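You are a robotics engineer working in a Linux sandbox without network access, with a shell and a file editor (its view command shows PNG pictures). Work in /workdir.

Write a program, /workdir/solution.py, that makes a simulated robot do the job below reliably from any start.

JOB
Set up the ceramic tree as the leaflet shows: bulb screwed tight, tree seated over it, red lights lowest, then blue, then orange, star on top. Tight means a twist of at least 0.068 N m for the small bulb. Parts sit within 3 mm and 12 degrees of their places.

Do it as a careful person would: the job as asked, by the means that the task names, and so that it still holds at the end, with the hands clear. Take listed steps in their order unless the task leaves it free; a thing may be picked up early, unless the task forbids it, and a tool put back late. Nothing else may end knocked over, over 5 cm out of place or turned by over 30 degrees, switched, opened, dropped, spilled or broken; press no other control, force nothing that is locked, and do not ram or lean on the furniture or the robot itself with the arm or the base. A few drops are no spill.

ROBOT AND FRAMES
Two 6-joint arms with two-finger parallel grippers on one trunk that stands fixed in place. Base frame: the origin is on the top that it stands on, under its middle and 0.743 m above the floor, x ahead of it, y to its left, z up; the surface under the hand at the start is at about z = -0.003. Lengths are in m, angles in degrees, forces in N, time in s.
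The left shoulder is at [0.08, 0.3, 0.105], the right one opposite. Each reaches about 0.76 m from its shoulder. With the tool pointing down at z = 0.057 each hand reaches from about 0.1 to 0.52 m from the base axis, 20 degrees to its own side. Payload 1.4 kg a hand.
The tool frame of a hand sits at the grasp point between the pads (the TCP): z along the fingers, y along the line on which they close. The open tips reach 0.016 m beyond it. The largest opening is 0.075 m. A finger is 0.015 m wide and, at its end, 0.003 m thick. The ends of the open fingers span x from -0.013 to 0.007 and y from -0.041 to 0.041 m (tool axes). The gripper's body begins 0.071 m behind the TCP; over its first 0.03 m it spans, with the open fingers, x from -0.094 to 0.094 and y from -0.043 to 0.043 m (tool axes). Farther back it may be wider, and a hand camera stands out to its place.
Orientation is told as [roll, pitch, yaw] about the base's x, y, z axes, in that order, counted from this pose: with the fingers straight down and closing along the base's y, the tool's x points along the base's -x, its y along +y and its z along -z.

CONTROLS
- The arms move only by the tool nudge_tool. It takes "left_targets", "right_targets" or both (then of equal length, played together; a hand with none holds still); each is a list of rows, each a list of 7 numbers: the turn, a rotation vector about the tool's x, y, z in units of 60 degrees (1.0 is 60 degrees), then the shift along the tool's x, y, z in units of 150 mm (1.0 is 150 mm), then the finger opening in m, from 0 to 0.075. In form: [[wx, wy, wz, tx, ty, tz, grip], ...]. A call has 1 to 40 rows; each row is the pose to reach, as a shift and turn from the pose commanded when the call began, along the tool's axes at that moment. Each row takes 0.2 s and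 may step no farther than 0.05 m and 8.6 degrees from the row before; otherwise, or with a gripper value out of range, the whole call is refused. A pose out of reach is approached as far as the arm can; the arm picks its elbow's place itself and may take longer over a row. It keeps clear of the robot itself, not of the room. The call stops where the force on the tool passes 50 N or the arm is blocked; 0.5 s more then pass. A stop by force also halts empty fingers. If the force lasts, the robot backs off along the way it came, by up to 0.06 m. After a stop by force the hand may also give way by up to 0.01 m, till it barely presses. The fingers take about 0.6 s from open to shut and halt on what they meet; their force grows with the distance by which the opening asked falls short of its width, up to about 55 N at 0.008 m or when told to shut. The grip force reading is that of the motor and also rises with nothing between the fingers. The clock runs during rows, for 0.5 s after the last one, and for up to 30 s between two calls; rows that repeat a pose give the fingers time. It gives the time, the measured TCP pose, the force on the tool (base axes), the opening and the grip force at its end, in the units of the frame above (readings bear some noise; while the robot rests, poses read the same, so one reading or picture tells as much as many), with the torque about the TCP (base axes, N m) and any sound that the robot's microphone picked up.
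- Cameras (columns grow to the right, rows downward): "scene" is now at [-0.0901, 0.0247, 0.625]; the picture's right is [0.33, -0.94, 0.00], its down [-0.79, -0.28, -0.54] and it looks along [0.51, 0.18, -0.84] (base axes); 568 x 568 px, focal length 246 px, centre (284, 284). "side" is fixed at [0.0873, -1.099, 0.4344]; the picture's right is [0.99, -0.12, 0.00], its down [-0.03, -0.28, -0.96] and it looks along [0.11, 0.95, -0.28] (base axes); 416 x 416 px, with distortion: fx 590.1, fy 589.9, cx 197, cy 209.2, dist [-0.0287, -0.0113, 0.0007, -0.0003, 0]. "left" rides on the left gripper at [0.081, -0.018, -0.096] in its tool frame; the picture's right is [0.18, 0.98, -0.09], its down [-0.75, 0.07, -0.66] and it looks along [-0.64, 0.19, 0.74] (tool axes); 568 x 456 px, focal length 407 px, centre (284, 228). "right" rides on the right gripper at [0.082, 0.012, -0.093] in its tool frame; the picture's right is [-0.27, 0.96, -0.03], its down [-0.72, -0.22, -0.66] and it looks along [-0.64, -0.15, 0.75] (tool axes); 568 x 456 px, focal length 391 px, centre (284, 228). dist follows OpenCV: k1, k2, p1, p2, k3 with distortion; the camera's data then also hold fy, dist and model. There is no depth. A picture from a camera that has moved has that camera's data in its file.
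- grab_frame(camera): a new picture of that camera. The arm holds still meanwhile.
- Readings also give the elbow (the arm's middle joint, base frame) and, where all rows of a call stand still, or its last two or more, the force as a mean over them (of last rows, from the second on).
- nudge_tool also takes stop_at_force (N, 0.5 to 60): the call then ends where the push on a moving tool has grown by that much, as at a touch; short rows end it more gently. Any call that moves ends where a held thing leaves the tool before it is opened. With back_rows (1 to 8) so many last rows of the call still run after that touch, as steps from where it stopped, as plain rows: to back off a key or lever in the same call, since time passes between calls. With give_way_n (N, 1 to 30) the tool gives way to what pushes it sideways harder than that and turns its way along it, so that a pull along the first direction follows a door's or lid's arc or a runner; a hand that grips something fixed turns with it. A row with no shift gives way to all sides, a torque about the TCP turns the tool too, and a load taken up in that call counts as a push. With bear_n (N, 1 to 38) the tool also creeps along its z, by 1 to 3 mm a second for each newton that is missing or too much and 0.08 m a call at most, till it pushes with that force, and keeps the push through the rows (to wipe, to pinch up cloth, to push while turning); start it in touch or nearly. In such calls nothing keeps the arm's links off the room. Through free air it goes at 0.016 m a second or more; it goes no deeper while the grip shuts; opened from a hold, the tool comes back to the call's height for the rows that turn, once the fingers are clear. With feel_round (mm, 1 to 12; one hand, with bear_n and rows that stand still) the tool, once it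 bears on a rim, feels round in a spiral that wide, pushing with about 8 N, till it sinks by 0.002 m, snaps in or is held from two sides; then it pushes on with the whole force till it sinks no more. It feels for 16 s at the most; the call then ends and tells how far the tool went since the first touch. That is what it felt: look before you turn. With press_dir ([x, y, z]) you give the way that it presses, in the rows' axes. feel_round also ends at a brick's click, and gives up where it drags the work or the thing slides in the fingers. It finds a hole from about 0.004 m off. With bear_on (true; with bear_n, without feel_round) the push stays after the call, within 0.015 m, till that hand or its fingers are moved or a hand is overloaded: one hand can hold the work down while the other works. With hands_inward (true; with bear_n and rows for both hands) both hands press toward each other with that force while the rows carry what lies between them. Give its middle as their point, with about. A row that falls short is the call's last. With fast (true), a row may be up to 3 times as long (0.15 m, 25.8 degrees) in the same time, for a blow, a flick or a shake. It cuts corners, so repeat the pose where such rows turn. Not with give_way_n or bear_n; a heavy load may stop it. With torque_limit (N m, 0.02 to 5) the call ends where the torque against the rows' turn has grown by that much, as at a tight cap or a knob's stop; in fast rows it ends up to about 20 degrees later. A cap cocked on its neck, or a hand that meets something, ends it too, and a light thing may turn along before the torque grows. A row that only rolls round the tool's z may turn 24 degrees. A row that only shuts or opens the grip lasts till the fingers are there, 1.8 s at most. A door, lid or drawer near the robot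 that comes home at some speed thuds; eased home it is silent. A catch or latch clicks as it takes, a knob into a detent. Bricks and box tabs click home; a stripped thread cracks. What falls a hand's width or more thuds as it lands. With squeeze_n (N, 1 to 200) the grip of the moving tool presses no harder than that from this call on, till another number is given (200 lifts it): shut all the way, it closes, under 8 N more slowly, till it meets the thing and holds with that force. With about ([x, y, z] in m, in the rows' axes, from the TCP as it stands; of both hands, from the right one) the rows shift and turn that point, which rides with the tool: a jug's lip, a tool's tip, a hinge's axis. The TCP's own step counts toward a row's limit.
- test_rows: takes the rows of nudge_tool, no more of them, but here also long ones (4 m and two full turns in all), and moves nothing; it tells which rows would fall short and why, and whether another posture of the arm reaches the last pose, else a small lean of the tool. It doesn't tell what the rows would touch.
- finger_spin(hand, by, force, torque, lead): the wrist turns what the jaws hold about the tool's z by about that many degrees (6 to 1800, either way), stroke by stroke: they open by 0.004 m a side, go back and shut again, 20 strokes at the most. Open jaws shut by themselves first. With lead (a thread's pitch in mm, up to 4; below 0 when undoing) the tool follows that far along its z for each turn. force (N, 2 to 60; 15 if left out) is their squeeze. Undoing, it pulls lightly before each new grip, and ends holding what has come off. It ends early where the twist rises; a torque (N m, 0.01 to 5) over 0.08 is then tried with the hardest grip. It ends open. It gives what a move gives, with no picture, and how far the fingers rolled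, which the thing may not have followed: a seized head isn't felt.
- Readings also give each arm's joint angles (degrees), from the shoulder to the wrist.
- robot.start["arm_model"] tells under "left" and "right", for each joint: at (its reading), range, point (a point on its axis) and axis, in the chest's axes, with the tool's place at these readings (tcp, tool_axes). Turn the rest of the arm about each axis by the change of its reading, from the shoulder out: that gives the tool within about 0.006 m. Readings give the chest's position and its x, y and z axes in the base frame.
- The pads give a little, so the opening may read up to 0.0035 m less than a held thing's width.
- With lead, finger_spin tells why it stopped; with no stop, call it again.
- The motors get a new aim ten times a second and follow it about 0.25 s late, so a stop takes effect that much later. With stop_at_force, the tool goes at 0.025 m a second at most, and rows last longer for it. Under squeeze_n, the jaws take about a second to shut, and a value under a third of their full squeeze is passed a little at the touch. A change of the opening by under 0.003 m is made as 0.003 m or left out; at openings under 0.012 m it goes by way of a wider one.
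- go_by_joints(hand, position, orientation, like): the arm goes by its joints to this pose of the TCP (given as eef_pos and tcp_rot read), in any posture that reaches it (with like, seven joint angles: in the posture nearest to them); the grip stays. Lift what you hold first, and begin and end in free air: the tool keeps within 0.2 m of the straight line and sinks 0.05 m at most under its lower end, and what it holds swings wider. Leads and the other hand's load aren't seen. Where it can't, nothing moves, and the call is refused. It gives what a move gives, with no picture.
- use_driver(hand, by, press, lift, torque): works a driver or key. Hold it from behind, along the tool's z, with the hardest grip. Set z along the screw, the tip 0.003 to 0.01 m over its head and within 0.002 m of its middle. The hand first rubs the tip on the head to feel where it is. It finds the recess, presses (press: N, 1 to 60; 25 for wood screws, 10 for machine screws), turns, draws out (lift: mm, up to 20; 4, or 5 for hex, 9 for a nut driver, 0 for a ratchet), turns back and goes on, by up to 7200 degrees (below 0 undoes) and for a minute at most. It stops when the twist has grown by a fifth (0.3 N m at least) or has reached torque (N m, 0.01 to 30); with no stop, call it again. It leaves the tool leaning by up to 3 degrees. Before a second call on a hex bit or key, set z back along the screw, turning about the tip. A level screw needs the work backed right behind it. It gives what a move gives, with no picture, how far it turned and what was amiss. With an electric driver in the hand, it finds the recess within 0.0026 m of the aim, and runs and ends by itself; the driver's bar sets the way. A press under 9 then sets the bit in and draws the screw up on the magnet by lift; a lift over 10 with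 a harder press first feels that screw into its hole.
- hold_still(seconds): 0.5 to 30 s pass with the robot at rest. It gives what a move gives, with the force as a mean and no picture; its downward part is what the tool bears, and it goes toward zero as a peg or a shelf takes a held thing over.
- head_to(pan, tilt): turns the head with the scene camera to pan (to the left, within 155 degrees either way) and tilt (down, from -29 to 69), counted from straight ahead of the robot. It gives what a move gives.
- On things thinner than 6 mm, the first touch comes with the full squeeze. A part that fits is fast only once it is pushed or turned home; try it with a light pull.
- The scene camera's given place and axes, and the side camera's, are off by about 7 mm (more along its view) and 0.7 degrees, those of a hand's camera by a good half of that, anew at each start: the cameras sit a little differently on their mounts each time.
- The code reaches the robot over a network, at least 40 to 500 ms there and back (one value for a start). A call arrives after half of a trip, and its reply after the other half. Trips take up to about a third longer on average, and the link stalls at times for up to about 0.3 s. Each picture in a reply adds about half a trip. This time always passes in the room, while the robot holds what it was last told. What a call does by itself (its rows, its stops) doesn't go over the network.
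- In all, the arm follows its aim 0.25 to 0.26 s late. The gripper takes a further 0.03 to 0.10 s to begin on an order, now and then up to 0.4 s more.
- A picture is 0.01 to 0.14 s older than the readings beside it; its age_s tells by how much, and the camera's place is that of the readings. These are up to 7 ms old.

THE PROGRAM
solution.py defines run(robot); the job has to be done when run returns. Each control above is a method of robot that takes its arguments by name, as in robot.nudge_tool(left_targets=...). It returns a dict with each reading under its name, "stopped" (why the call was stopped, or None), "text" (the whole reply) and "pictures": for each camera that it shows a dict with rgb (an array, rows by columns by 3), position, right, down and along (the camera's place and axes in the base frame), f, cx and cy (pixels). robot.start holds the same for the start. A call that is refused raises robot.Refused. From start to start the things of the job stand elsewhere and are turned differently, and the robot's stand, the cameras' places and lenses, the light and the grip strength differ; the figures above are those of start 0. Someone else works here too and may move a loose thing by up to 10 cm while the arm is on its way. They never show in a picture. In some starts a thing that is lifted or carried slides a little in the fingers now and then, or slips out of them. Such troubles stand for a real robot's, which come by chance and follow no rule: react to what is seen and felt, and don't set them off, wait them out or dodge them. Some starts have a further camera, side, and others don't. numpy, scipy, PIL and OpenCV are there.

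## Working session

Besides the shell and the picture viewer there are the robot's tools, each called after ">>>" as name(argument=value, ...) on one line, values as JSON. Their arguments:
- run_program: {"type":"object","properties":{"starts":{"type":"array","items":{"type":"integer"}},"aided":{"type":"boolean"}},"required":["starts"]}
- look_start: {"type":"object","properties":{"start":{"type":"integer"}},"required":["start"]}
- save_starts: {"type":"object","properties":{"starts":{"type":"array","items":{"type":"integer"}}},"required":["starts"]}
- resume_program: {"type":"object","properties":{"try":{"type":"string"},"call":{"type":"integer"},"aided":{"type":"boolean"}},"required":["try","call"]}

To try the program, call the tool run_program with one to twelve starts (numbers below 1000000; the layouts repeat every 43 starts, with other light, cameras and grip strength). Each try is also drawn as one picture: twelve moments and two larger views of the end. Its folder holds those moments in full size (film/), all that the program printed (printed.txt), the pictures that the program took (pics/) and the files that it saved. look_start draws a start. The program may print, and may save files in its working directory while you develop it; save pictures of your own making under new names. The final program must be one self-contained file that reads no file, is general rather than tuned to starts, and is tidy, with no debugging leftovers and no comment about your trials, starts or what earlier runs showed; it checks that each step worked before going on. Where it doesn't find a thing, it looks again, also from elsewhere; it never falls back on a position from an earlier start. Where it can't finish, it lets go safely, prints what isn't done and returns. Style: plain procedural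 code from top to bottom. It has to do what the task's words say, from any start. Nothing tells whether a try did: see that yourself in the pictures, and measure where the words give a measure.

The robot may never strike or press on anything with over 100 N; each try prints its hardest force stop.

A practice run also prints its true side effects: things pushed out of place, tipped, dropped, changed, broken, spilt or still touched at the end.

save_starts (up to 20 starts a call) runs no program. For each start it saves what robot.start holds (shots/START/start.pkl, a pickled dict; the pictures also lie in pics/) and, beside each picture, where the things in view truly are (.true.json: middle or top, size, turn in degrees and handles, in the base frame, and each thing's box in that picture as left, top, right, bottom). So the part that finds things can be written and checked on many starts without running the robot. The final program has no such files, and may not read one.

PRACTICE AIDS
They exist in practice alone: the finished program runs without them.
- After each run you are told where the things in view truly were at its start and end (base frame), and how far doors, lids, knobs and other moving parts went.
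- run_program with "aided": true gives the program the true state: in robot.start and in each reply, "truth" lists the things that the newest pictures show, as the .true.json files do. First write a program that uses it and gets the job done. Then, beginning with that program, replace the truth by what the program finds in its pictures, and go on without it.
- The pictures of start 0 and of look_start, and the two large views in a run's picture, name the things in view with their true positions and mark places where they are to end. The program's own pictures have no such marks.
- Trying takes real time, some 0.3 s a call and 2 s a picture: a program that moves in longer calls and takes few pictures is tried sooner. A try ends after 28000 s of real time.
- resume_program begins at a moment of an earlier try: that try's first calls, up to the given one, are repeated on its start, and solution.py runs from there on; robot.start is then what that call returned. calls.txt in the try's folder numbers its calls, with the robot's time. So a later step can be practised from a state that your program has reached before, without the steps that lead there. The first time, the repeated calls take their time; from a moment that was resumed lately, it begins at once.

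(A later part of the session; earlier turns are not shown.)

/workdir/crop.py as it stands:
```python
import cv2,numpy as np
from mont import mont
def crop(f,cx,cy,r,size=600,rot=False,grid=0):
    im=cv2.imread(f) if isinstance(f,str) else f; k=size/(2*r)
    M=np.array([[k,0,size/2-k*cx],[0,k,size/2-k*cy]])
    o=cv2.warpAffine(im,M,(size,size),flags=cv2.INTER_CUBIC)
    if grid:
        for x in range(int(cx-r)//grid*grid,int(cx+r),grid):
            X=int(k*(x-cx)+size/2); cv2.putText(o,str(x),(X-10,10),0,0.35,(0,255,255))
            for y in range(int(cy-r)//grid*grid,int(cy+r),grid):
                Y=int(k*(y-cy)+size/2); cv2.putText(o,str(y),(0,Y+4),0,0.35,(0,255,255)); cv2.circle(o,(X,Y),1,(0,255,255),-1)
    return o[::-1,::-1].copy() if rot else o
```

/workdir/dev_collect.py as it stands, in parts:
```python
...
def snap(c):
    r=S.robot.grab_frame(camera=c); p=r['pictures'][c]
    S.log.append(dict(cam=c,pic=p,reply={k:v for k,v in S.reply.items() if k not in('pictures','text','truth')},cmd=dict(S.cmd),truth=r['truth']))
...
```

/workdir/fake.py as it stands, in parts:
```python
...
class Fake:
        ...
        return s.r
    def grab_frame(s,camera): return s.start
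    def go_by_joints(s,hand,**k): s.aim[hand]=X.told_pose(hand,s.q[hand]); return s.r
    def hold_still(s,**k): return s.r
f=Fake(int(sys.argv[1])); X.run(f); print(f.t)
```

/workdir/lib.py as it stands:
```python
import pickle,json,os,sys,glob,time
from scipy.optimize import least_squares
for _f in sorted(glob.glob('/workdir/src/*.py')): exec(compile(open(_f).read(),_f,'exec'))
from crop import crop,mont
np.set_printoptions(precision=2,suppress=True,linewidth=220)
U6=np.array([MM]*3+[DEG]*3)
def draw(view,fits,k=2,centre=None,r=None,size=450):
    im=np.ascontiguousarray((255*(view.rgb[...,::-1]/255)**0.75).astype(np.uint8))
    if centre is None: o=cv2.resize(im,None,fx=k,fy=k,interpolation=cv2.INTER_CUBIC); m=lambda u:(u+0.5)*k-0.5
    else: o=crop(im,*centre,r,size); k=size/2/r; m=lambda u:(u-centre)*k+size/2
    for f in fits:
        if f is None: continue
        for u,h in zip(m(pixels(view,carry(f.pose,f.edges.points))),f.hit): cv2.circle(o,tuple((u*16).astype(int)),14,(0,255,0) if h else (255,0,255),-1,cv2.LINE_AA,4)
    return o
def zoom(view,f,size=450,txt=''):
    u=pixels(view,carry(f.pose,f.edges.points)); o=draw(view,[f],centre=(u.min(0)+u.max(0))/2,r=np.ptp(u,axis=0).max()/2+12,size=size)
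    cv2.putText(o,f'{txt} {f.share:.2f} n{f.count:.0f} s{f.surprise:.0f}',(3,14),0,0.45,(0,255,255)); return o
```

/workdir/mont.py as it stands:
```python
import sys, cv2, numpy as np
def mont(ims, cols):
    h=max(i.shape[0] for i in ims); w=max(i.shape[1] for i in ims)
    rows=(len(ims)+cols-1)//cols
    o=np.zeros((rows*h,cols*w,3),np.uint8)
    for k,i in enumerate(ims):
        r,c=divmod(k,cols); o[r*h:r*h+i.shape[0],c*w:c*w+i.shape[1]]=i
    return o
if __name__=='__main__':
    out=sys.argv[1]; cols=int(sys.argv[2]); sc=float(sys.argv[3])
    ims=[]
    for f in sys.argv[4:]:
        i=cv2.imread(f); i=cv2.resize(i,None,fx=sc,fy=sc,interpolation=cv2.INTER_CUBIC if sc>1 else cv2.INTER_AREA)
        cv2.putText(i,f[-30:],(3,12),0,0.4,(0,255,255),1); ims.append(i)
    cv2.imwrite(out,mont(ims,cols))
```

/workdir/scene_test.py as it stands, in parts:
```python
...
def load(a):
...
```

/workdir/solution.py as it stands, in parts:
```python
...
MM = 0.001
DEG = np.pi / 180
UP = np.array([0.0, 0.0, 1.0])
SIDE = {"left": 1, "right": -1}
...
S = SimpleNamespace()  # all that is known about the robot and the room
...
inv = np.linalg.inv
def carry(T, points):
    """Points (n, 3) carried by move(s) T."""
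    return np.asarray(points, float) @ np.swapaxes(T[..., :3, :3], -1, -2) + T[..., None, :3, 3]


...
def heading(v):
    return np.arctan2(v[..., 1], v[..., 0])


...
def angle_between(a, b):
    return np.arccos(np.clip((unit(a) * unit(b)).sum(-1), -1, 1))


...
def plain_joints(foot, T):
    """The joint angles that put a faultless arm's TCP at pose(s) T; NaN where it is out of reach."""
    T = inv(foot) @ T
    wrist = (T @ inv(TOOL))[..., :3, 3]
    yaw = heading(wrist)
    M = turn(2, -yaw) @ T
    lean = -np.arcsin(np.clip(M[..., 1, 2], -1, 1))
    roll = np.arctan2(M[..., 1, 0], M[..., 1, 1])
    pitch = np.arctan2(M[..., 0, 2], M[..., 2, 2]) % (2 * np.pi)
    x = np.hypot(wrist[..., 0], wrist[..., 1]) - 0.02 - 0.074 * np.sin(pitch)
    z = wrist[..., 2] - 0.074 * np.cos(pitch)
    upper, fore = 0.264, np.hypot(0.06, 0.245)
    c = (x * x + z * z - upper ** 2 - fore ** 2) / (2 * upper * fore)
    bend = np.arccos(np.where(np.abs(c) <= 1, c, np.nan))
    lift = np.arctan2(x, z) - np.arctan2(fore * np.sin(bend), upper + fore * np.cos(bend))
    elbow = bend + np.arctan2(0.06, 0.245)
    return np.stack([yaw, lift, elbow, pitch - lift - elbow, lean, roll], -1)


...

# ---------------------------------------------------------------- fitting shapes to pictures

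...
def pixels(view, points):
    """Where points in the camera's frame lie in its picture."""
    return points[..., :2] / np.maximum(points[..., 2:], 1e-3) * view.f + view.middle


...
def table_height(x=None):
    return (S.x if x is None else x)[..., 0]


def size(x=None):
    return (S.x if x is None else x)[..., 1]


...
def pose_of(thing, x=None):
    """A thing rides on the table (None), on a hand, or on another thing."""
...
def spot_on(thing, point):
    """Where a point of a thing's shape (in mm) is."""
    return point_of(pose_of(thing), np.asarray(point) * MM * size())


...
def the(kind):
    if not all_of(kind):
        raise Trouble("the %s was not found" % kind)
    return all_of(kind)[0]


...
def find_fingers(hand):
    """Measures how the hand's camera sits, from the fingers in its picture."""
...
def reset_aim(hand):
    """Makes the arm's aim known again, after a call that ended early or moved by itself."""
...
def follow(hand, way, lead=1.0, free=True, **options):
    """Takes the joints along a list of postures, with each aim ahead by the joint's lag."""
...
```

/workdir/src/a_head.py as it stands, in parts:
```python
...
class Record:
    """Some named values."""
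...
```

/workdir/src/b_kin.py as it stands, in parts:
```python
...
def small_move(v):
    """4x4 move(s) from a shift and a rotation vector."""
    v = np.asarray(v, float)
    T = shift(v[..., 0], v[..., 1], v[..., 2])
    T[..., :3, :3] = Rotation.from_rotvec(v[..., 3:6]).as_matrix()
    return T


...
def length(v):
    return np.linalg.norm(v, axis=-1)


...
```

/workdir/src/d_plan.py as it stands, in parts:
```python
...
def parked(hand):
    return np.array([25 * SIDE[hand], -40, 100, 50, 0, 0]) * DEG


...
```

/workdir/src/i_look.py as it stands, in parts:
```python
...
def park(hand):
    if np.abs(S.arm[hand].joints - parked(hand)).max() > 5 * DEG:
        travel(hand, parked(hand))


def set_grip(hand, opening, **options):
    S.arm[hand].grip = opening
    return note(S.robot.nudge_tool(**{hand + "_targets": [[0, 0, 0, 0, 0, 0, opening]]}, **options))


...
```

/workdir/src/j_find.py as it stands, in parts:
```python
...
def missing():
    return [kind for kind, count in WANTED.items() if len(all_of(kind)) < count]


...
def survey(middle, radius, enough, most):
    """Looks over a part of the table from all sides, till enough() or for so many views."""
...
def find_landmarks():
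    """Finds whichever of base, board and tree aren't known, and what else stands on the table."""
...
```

```bash
cd /workdir && ls runs/008_start13/pics | wc -l; ls runs/008_start13; head -5 runs/008_start13/calls.txt | cut -c1-200
cat > src/z_run.py <<'E'

# ---------------------------------------------------------------- the job

def get_ready():
    """Lifts both hands straight out of the work, and measures how their cameras sit."""
    for hand in SIDE:
        reset_aim(hand)
        raised = S.arm[hand].joints + np.array([0, -25, -3, 0, 0, 0]) * DEG
        raised[3] = 86 * DEG
        follow(hand, [raised, parked(hand)], pace=0.7)
        for opening in (0.04, 0.075):
            set_grip(hand, opening)
            find_fingers(hand)


def run(robot):
    begin(robot)
    get_ready()
    find_landmarks()
    survey(pose_of(the("board"))[:3, 3], 0.17, lambda: not missing(), 10)
    S.snap("surveyed")  # DEV
    for hand in SIDE:
        park(hand)
E
cat > dev_rec.py <<'E'


import pickle,time,traceback,os
class Rec:
    def __init__(s,r): s.r=r; s.log=[]; s.start=r.start; s.Refused=r.Refused; s.n=0; s.t=0; s.truth=r.start.get('truth'); s.pics=0
    def __getattr__(s,n):
        def f(**k):
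            s.n+=1
            try: o=getattr(s.r,n)(**k)
            except s.r.Refused as e: s.log.append((n,k,str(e))); raise
            c=dict(o)
            if c.get('pictures'): c['pictures']={a:{x:(cv2.imencode('.png',np.asarray(y))[1] if x=='rgb' else y) for x,y in p.items()} for a,p in o['pictures'].items()}; s.pics+=1
            s.log.append((n,k,c)); s.t=o.get('time',s.t) or s.t
            if o.get('truth') and n=='grab_frame': s.truth=o['truth']
            if o.get('stopped') or n=='finger_spin' or 'out of reach' in o['text'] or 'sound' in o['text'].lower() or 'heard' in o['text'].lower(): _log('!!',n,o.get('stopped'),'|'.join(l for l in o['text'].split('\n') if not l.startswith(('left_','right_','chest','head ','time')))[:400])
            return o
        return f
def _fmt(a):
    if isinstance(a,np.ndarray): return str(np.round(a,1).tolist()).replace(' ','')
    if isinstance(a,float): return '%.3g'%a
    return str(a)
def _log(*a):
    with open('log.txt','a') as f: f.write('%d %.0fs p%d '%(REC.n,REC.t,REC.pics)+' '.join(_fmt(x) for x in a)+'\n')
def _plain(o,seen):
    if isinstance(o,Record):
        if id(o) not in seen: seen[id(o)]=d={'__rec':1}; d.update({k:_plain(v,seen) for k,v in vars(o).items() if k not in ('robot','log','snap','fits','fit','dbg','numbers','reply') or (k=='log' and o is not S)})
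        return seen[id(o)]
    if isinstance(o,dict): return {k:_plain(v,seen) for k,v in o.items()}
    if isinstance(o,(list,tuple)): return type(o)(_plain(v,seen) for v in o)
    return o
def _back(o,seen):
    if isinstance(o,dict) and '__rec' in o:
        if id(o) not in seen: seen[id(o)]=r=Record(); vars(r).update({k:_back(v,seen) for k,v in o.items() if k!='__rec'})
        return seen[id(o)]
    if isinstance(o,dict): return {k:_back(v,seen) for k,v in o.items()}
    if isinstance(o,(list,tuple)): return type(o)(_back(v,seen) for v in o)
    return o
def _snap(name):
    _log('SNAP',name); pickle.dump(_plain(S,{}),open('snap_%04d.pkl'%REC.n,'wb'))
def _load(path):
    vars(S).update(vars(_back(pickle.load(open(path,'rb')),{}))); S.numbers=itertools.count(1000); S.fits=[]
_take=take_picture; _LAST=[]
def _flush():
    if _LAST:
        v,n=_LAST.pop(); k=1.5; im=np.ascontiguousarray((255*(v.rgb[...,::-1]/255)**0.75).astype(np.uint8)); o=cv2.resize(im,None,fx=k,fy=k,interpolation=cv2.INTER_CUBIC)
        for f in getattr(v,'drawn',{}).values():
            if f is not None:
                for u,h in zip((pixels(v,carry(f.pose,f.edges.points))+.5)*k-.5,f.hit): cv2.circle(o,tuple((np.clip(u,-99,2000)*16).astype(int).tolist()),12,(0,255,0) if h else (255,0,255),-1,cv2.LINE_AA,4)
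        if v.camera=='scene':
            for b in S.bottles: cv2.line(o,*[tuple(u) for u in (pixels(v,carry(inv(v.pose),[b,b+UP*.2]))*k).astype(int).tolist()],(0,0,255),2)
            if S.leaflet is not None: cv2.polylines(o,[(pixels(v,carry(inv(v.pose)@S.leaflet,LEAFLET[0].corners))*k).astype(np.int32)],True,(255,255,0))
        cv2.putText(o,'%d %s'%(n,v.camera),(3,18),0,0.7,(0,255,255),2); cv2.imwrite('v%03d.jpg'%n,o,[1,88])
    S.fits=[]
def take_picture(camera):
    _flush(); v=_take(camera); v.drawn={}; _LAST.append((v,REC.pics)); return v
_track=track
def track(view,thing,*a,**k):
    r=_track(view,thing,*a,**k); d=getattr(view,'drawn',{}); old=d.get(thing.number)
    if thing.fit is not None and (old is None or thing.fit.share>old.share): d[thing.number]=thing.fit
    return r
def _report():
    for t in S.things:
        T=pose_of(t); _log(' ',t.number,t.kind,spot_on(t,(0,0,{'star':30.8,'bulb':26.6,'tree':93.5,'base':21.5,'board':7.6}.get(t.kind,19.4)))/MM,'tilt %.0f yaw %.0f'%(angle_between(T[:3,2],UP)/DEG,heading(T[:,0] if T[2,2]>.7 else T[:,2])/DEG),'seat' if t.seat is not None else '')
_run=run; _begin=begin; RESUME=None
def run(robot):
    global REC,begin,get_ready
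    REC=Rec(robot); S.fits=[]; S.log=_log; S.snap=_snap; t0=time.time(); open('log.txt','w').close()
    if RESUME:
        def begin(r): _load(RESUME); S.robot=r; REC.n=int(RESUME[-8:-4]); S.reply=r.start
        def get_ready(): pass
    try: _run(REC)
    except Exception: _log(traceback.format_exc()); print(traceback.format_exc()[-300:])
    _flush(); _report(); _log('size %.3f table %.1f real %.0f'%(size(),table_height()/MM,time.time()-t0))
    pickle.dump((robot.start,REC.log),open('rec.pkl','wb'))
E
cat > mk.sh <<'E'
#!/bin/bash
# mk.sh [snapshot path] : dev build
cd /workdir; cat src/*.py dev_rec.py > solution.py
[ -n "$1" ] && echo "RESUME='/workdir/$1'" >> solution.py
[ -f dev_extra.py ] && cat dev_extra.py >> solution.py
python -c "import solution"
E
chmod +x mk.sh; ./mk.sh; mkdir -p scratch; sed -i 's/f"shots/f"\/workdir\/shots/; s/f.shots\//f\x27\/workdir\/shots\//g' fake.py; sed -i 's/    def hold_still(s,\*\*k): return s.r/    def hold_still(s,**k): return s.r\n    head_to=finger_spin=hold_still/' fake.py; cd scratch && time PYTHONPATH=.. python ../fake.py 7; cat log.txt | tail -20
```

```text
100
calls.txt
film
film.png
log.pkl
pics
printed.txt
solution.py
1 3.4 s nudge_tool
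2 6.9 s nudge_tool
3 7.1 s grab_frame
4 9.1 s nudge_tool
5 9.2 s grab_frameTraceback (most recent call last):
  File "/workdir/scratch/../fake.py", line 2, in <module>
    import solution as X
  File "/workdir/solution.py", line 5, in <module>
    import cv2
ModuleNotFoundError: No module named 'cv2'

real	0m0.095s
user	0m0.157s
sys	0m0.008s
cat: log.txt: No such file or directory
```

```bash
cd /workdir/scratch && time python ../fake.py 7; cat log.txt | tail -20
```

```text
^^^^^
  File "/workdir/solution.py", line 1539, in run
    survey(pose_of(the("board"))[:3, 3], 0.17, lambda: not missing(), 10)
                   ~~~^^^^^^^^^
  File "/workdir/solution.py", line 756, in the
    raise Trouble("the %s was not found" % kind)
solution.Trouble: the board was not found

727.299999999999
306 727s p306 Traceback (most recent call last):
  File "/workdir/solution.py", line 1613, in run
    try: _run(REC)
         ~~~~^^^^^
  File "/workdir/solution.py", line 1539, in run
    survey(pose_of(the("board"))[:3, 3], 0.17, lambda: not missing(), 10)
                   ~~~^^^^^^^^^
  File "/workdir/solution.py", line 756, in the
    raise Trouble("the %s was not found" % kind)
solution.Trouble: the board was not found

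306 727s p306 size 1.000 table -5.2 real 62
real	1m2.620s
user	1m1.599s
sys	0m2.730s
```

>>> run_program(starts=[0,12,26,13], aided=true)

```text
start 0: the program ran to its end; ended at 83 s after 38 calls; force stops 0; side effects: none; picture: runs/010_start0/film.png
truly, at the start (base frame, m): tree base middle [0.239, 0.14, 0.02], turned -154.0 degrees; ceramic tree middle [0.225, 0.35, 0.095], turned 28.0 degrees; peg light middle [0.24, -0.165, 0.023], turned -95.0 degrees; peg light middle [0.282, -0.119, 0.023], turned 138.0 degrees; peg light middle [0.409, -0.08, 0.018], turned -46.0 degrees; peg light middle [0.364, -0.218, 0.004], turned -178.0 degrees; peg light middle [0.301, -0.232, 0.004], turned 156.0 degrees; peg light middle [0.271, 0.036, 0.004], turned -178.0 degrees; peg light middle [0.265, -0.241, 0.004], turned 1.0 degrees; peg light middle [0.186, 0.048, 0.004], turned 169.0 degrees; peg light middle [0.232, -0.033, 0.023], turned -171.0 degrees; peg light middle [0.279, -0.074, 0.023], turned -20.0 degrees; peg light middle [0.417, -0.176, 0.018], turned 147.0 degrees; peg light middle [0.326, -0.116, 0.023], turned 163.0 degrees; star middle [0.379, -0.113, 0.035], turned 98.0 degrees; small bulb middle [0.374, -0.025, 0.03], turned 132.0 degrees
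truly, at the end (base frame, m): tree base middle [0.239, 0.14, 0.02], turned -154.0 degrees; ceramic tree middle [0.225, 0.35, 0.095], turned 28.0 degrees; peg light middle [0.24, -0.165, 0.023], turned -95.0 degrees; peg light middle [0.282, -0.119, 0.023], turned 138.0 degrees; peg light middle [0.409, -0.08, 0.018], turned -46.0 degrees; peg light middle [0.364, -0.218, 0.004], turned -178.0 degrees; peg light middle [0.301, -0.232, 0.004], turned 156.0 degrees; peg light middle [0.271, 0.036, 0.004], turned -178.0 degrees; peg light middle [0.265, -0.241, 0.004], turned 1.0 degrees; peg light middle [0.186, 0.048, 0.004], turned 169.0 degrees; peg light middle [0.232, -0.033, 0.023], turned -171.0 degrees; peg light middle [0.279, -0.074, 0.023], turned -20.0 degrees; peg light middle [0.417, -0.176, 0.018], turned 147.0 degrees; peg light middle [0.326, -0.116, 0.023], turned 163.0 degrees; star middle [0.379, -0.113, 0.035], turned 98.0 degrees; small bulb middle [0.374, -0.025, 0.03], turned 132.0 degrees

start 12: the program ran to its end; ended at 165 s after 67 calls; force stops 0; side effects: none; picture: runs/010_start12/film.png
truly, at the start (base frame, m): tree base middle [0.358, 0.168, 0.013], turned -91.0 degrees; ceramic tree middle [0.377, 0.382, 0.085], turned 48.0 degrees; peg light middle [0.236, -0.058, 0.016], turned 135.0 degrees; peg light middle [0.353, -0.204, -0.002], turned 157.0 degrees; peg light middle [0.207, -0.126, 0.011], turned -73.0 degrees; peg light middle [0.339, 0.003, 0.016], turned 107.0 degrees; peg light middle [0.295, -0.185, -0.002], turned -15.0 degrees; peg light middle [0.391, -0.008, 0.014], turned 57.0 degrees; peg light middle [0.307, -0.119, 0.016], turned 101.0 degrees; peg light middle [0.299, 0.013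, 0.016], turned 148.0 degrees; peg light middle [0.379, -0.168, 0.011], turned -109.0 degrees; peg light middle [0.267, -0.109, 0.016], turned 7.0 degrees; peg light middle [0.223, 0.058, 0.011], turned -48.0 degrees; star middle [0.367, -0.091, 0.028], turned 76.0 degrees; small bulb middle [0.417, 0.021, 0.003], turned -63.0 degrees; peg board middle [0.303, -0.053, 0.0], turned -104.0 degrees
truly, at the end (base frame, m): tree base middle [0.358, 0.168, 0.013], turned -91.0 degrees; ceramic tree middle [0.377, 0.382, 0.085], turned 48.0 degrees; peg light middle [0.236, -0.058, 0.016], turned 135.0 degrees; peg light middle [0.353, -0.204, -0.002], turned 157.0 degrees; peg light middle [0.207, -0.126, 0.011], turned -73.0 degrees; peg light middle [0.339, 0.003, 0.016], turned 107.0 degrees; peg light middle [0.295, -0.185, -0.002], turned -15.0 degrees; peg light middle [0.391, -0.008, 0.014], turned 57.0 degrees; peg light middle [0.307, -0.119, 0.016], turned 101.0 degrees; peg light middle [0.402, -0.09, 0.011], turned -37.0 degrees; peg light middle [0.299, 0.013, 0.016], turned 148.0 degrees; peg light middle [0.379, -0.168, 0.011], turned -109.0 degrees; peg light middle [0.267, -0.109, 0.016], turned 7.0 degrees; peg light middle [0.223, 0.058, 0.011], turned -48.0 degrees; star middle [0.367, -0.091, 0.028], turned 76.0 degrees; small bulb middle [0.417, 0.021, 0.003], turned -63.0 degrees

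start 26: the program ran to its end; ended at 109 s after 47 calls; force stops 0; side effects: none; picture: runs/010_start26/film.png
truly, at the start (base frame, m): tree base middle [0.29, 0.107, 0.018], turned 76.0 degrees; ceramic tree middle [0.295, 0.269, 0.093], turned -60.0 degrees; peg light middle [0.395, -0.126, 0.002], turned 88.0 degrees; peg light middle [0.237, -0.127, 0.021], turned -53.0 degrees; peg light middle [0.277, -0.078, 0.021], turned 69.0 degrees; peg light middle [0.241, -0.171, 0.021], turned -71.0 degrees; peg light middle [0.38, -0.086, 0.002], turned -87.0 degrees; peg light middle [0.194, 0.011, 0.002], turned -143.0 degrees; peg light middle [0.335, -0.224, 0.002], turned 7.0 degrees; peg light middle [0.193, -0.131, 0.021], turned -57.0 degrees; peg light middle [0.117, -0.011, 0.002], turned 126.0 degrees; peg light middle [0.212, -0.228, 0.002], turned 4.0 degrees; peg light middle [0.23, 0.021, 0.002], turned 11.0 degrees; peg light middle [0.273, -0.033, 0.021], turned -123.0 degrees; star middle [0.335, -0.117, 0.033], turned 128.0 degrees; small bulb middle [0.327, -0.029, 0.028], turned -148.0 degrees
truly, at the end (base frame, m): tree base middle [0.29, 0.107, 0.018], turned 76.0 degrees; ceramic tree middle [0.295, 0.269, 0.093], turned -60.0 degrees; peg light middle [0.395, -0.126, 0.002], turned 88.0 degrees; peg light middle [0.237, -0.127, 0.021], turned -53.0 degrees; peg light middle [0.277, -0.078, 0.021], turned 69.0 degrees; peg light middle [0.241, -0.171, 0.021], turned -71.0 degrees; peg light middle [0.38, -0.086, 0.002], turned -87.0 degrees; peg light middle [0.194, 0.011, 0.002], turned -143.0 degrees; peg light middle [0.335, -0.224, 0.002], turned 7.0 degrees; peg light middle [0.193, -0.131, 0.021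], turned -57.0 degrees; peg light middle [0.117, -0.011, 0.002], turned 126.0 degrees; peg light middle [0.212, -0.228, 0.002], turned 4.0 degrees; peg light middle [0.23, 0.021, 0.002], turned 11.0 degrees; peg light middle [0.273, -0.033, 0.021], turned -123.0 degrees; star middle [0.335, -0.117, 0.033], turned 128.0 degrees; small bulb middle [0.327, -0.029, 0.028], turned -148.0 degrees

start 13: the program ran to its end; ended at 93 s after 42 calls; force stops 0; side effects: none; picture: runs/010_start13/film.png
truly, at the start (base frame, m): tree base middle [0.368, 0.068, 0.014], turned -175.0 degrees; ceramic tree middle [0.278, 0.275, 0.084], turned 92.0 degrees; peg light middle [0.261, -0.012, 0.012], turned 50.0 degrees; peg light middle [0.277, -0.052, 0.017], turned 89.0 degrees; peg light middle [0.377, -0.226, 0.012], turned -170.0 degrees; peg light middle [0.311, -0.218, 0.012], turned 116.0 degrees; peg light middle [0.304, -0.139, 0.017], turned -66.0 degrees; peg light middle [0.264, -0.133, 0.017], turned -41.0 degrees; peg light middle [0.298, -0.18, 0.017], turned 176.0 degrees; peg light middle [0.317, -0.058, 0.017], turned 20.0 degrees; peg light middle [0.197, -0.2, 0.012], turned -37.0 degrees; peg light middle [0.225, -0.01, 0.012], turned -120.0 degrees; peg light middle [0.223, -0.126, 0.017], turned -117.0 degrees; peg light middle [0.23, -0.086, 0.017], turned -13.0 degrees; star middle [0.354, -0.147, 0.028], turned -90.0 degrees; small bulb middle [0.399, -0.07, 0.003], turned 132.0 degrees
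truly, at the end (base frame, m): tree base middle [0.368, 0.068, 0.014], turned -175.0 degrees; ceramic tree middle [0.278, 0.275, 0.084], turned 92.0 degrees; peg light middle [0.261, -0.012, 0.012], turned 50.0 degrees; peg light middle [0.277, -0.052, 0.017], turned 89.0 degrees; peg light middle [0.311, -0.218, 0.012], turned 116.0 degrees; peg light middle [0.304, -0.139, 0.017], turned -66.0 degrees; peg light middle [0.264, -0.133, 0.017], turned -41.0 degrees; peg light middle [0.298, -0.18, 0.017], turned 176.0 degrees; peg light middle [0.317, -0.058, 0.017], turned 20.0 degrees; peg light middle [0.197, -0.2, 0.012], turned -37.0 degrees; peg light middle [0.225, -0.01, 0.012], turned -120.0 degrees; peg light middle [0.223, -0.126, 0.017], turned -117.0 degrees; peg light middle [0.23, -0.086, 0.017], turned -13.0 degrees; star middle [0.354, -0.147, 0.028], turned -90.0 degrees; small bulb middle [0.399, -0.07, 0.003], turned 132.0 degrees
```

```bash
cd /workdir && cat > cmp.py <<'E'
# compare the last snapshot of each run with the true start places (rigid alignment)
from lib import *
exec(open('dev_rec.py').read().split('_take=take_picture')[0])
CZ={'star':30.8,'bulb':26.6,'tree':93.5,'base':21.5,'board':7.6}
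def truth_of(n):
    tr={}
    for f in glob.glob(f'shots/{n%43}/pics/*.true.json'):
        for t in json.load(open(f))['things']: tr[tuple(t['centre'])]=t
    return list(tr.values())
if __name__=='__main__':
  for d in sorted(glob.glob(f'runs/{sys.argv[1]}*')):
    sn=sorted(glob.glob(d+'/snap*'))
    if not sn: print(d,'no snap'); continue
    _load(sn[0]); tr=truth_of(int(d.split('start')[1])); C=np.array([t['centre'] for t in tr])
    P=np.array([spot_on(t,(0,0,CZ.get(t.kind,19.4))) for t in S.things]); j=length(P[None]-C[:,None]).argmin(1); ok=length(P[j]-C)<0.025
    r=least_squares(lambda v:(carry(small_move(v),P[j[ok]])-C[ok]).ravel()/MM,np.zeros(6),loss='soft_l1'); e=length(carry(small_move(r.x),P[j])-C)/MM
    s=[t['size'][2]/.187 for t in tr if t['name']=='ceramic tree']
    print(d[5:],'missing',missing(),'tilt',r.x[3:5]/DEG,'s',(size()/np.array(s)).round(3),'err',e.round().astype(int).tolist(),'bottles',len(S.bottles))
E
python cmp.py 010; cat runs/010_start12/log.txt | sed 's/True/T/g; s/False/F/g; s/None/-/g; s/, //g' | awk '!/bulb \[F\]/' | cut -c1-90 | paste -sd'|' | cut -c1-5000; tail -qn1 runs/010*/log.txt
```

```text
010_start0 missing [] tilt [-0.1  -0.09] s [1.01] err [0, 3, 1, 1, 1, 1, 1, 0, 1, 1, 1, 1, 1, 0, 1, 1] bottles 1
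010_start12 missing ['blue'] tilt [-0.07  0.18] s [1.01] err [1, 3, 0, 1, 1, 1, 1, 40, 1, 0, 0, 0, 1, 1, 1, 0] bottles 0
010_start13 missing [] tilt [-0.18  0.34] s [1.01] err [2, 1, 0, 1, 1, 1, 1, 0, 0, 1, 1, 0, 0, 1, 1, 12] bottles 0
010_start26 missing [] tilt [-0.2   0.05] s [1.01] err [1, 4, 0, 0, 0, 1, 1, 0, 1, 1, 1, 2, 1, 1, 1, 1] bottles 0
15 22s p6 settle base left -1 0.98|18 29s p7 settle base left -1 0.98|20 33s p8 settle tree left 48 0.89|29 60s p10 settle tree left 48 0.91|33 70s p11 settle board right -110 0.32|35 75s p12 settle board right -110 0.27|39 82s p14 star [TT] 41 [372.0,279.0]|39 82s p14 red [T-] 1 [348.0,423.0]|39 82s p14 red [TT] 4 [338.0,122.0]|39 82s p14 red [TT] 5 [193.0,208.0]|39 82s p14 blue [F] -126 [422.0,137.0]|39 82s p14 blue [T-] -116 [283.0,302.0]|39 82s p14 blue [TT] -132 [269.0,385.0]|39 82s p14 orange [TT] 16 [186.0,52.0]|39 82s p14 orange [T-] 18 [389.0,385.0]|39 82s p14 orange [TT] 18 [280.0,108.0]|39 82s p14 orange [-] 25 [447.0,123.0]|39 82s p14 orange [T-] 18 [228.0,281.0]|39 82s p14 orange [F] 30 [436.0,88.0]|39 82s p14 orange [-] 25 [419.0,217.0]|39 82s p14 orange [-] 25 [277.0,322.0]|39 82s p14 orange [T-] 25 [372.0,362.0]|39 82s p14 bulb [TF] 25 [448.0,128.0]|39 82s p14 bulb [TF] 13 [473.0,99.0]|42 94s p15 red [T-T] 2 [453.0,71.0]|42 94s p15 red [TT-] 1 [185.0,192.0]|42 94s p15 blue [TT-] -125 [341.0,208.0]|42 94s p15 blue [T--] -126 [276.0,308.0]|42 94s p15 blue [TFF] -131 [346.0,323.0]|42 94s p15 orange [TT-] 18 [218.0,260.0]|42 94s p15 orange [TT-] 17 [392.0,167.0]|42 94s p15 bulb [TFF] 16 [333.0,338.0]|42 94s p15 bulb [-] 25 [296.0,299.0]|46 107s p16 blue [TFFF] -130 [391.0,231.0]|46 107s p16 blue [TT--] -133 [387.0,295.0]|46 107s p16 bulb [TTTT] 33 [447.0,191.0]|50 119s p17 blue [F] -122 [489.0,199.0]|53 127s p18 blue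 [TFFFFF] -125 [245.0,226.0]|58 141s p19 blue [F] -126 [292.0,142.0]|60 146s p20 blue [-] -130 [197.0,357.0]|65 156s p22 blue [T-FFTF] -135 [293.0,36.0]|65 156s p22 SNAP surveyed|67 165s p22   0 base [361.2,169.8,14.5] tilt 0 yaw -1 |67 165s p22   1 tree [382.5,385.9,86.6] tilt 0 yaw 47 |67 165s p22   2 board [302.1,-50.9,0.9] tilt 0 yaw -105 |67 165s p22   3 star [366.3,-90.2,28.1] tilt 0 yaw 74 |67 165s p22   5 red [339.0,4.3,16.4] tilt 1 yaw 0 |67 165s p22   6 red [235.5,-54.8,16.3] tilt 0 yaw 0 |67 165s p22   9 blue [292.3,-182.7,-0.9] tilt 90 yaw -105 |67 165s p22   10 orange [223.6,61.8,11.5] tilt 1 yaw 0 |67 165s p22   12 orange [299.0,15.4,16.4] tilt 0 yaw -0 |67 165s p22   30 red [204.4,-123.2,11.3] tilt 0 yaw -0 |67 165s p22   31 red [350.8,-202.5,-0.9] tilt 90 yaw -114 |67 165s p22   32 blue [305.9,-117.4,16.4] tilt 0 yaw 0 |67 165s p22   35 orange [376.7,-166.9,11.7] tilt 1 yaw 0 |67 165s p22   36 orange [265.3,-106.4,16.3] tilt 0 yaw 0 |67 165s p22   45 blue [401.0,-89.8,11.7] tilt 1 yaw -0 |67 165s p22   47 bulb [416.6,22.0,4.4] tilt 100 yaw -25 |67 165s p22 size 1.003 table -7.1 real 134
38 83s p15 size 1.060 table -5.1 real 70
67 165s p22 size 1.003 table -7.1 real 134
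42 93s p16 size 0.985 table -7.5 real 78
47 109s p17 size 1.069 table -5.5 real 86
```

```bash
cd /workdir && python mont.py view/a.png 3 0.7 runs/010_start12/v0{14,15,16,17,18,19}.jpg; grep -o '{"name": "peg light", "centre": \[0.391[^}]*}' shots/12/pics/000_scene.true.json
```

```text
{"name": "peg light", "centre": [0.391, -0.008, 0.014], "size": [0.013, 0.013, 0.039], "yaw": 57.0, "tilt": 29, "foot_top_z": [-0.007, 0.035]}
```

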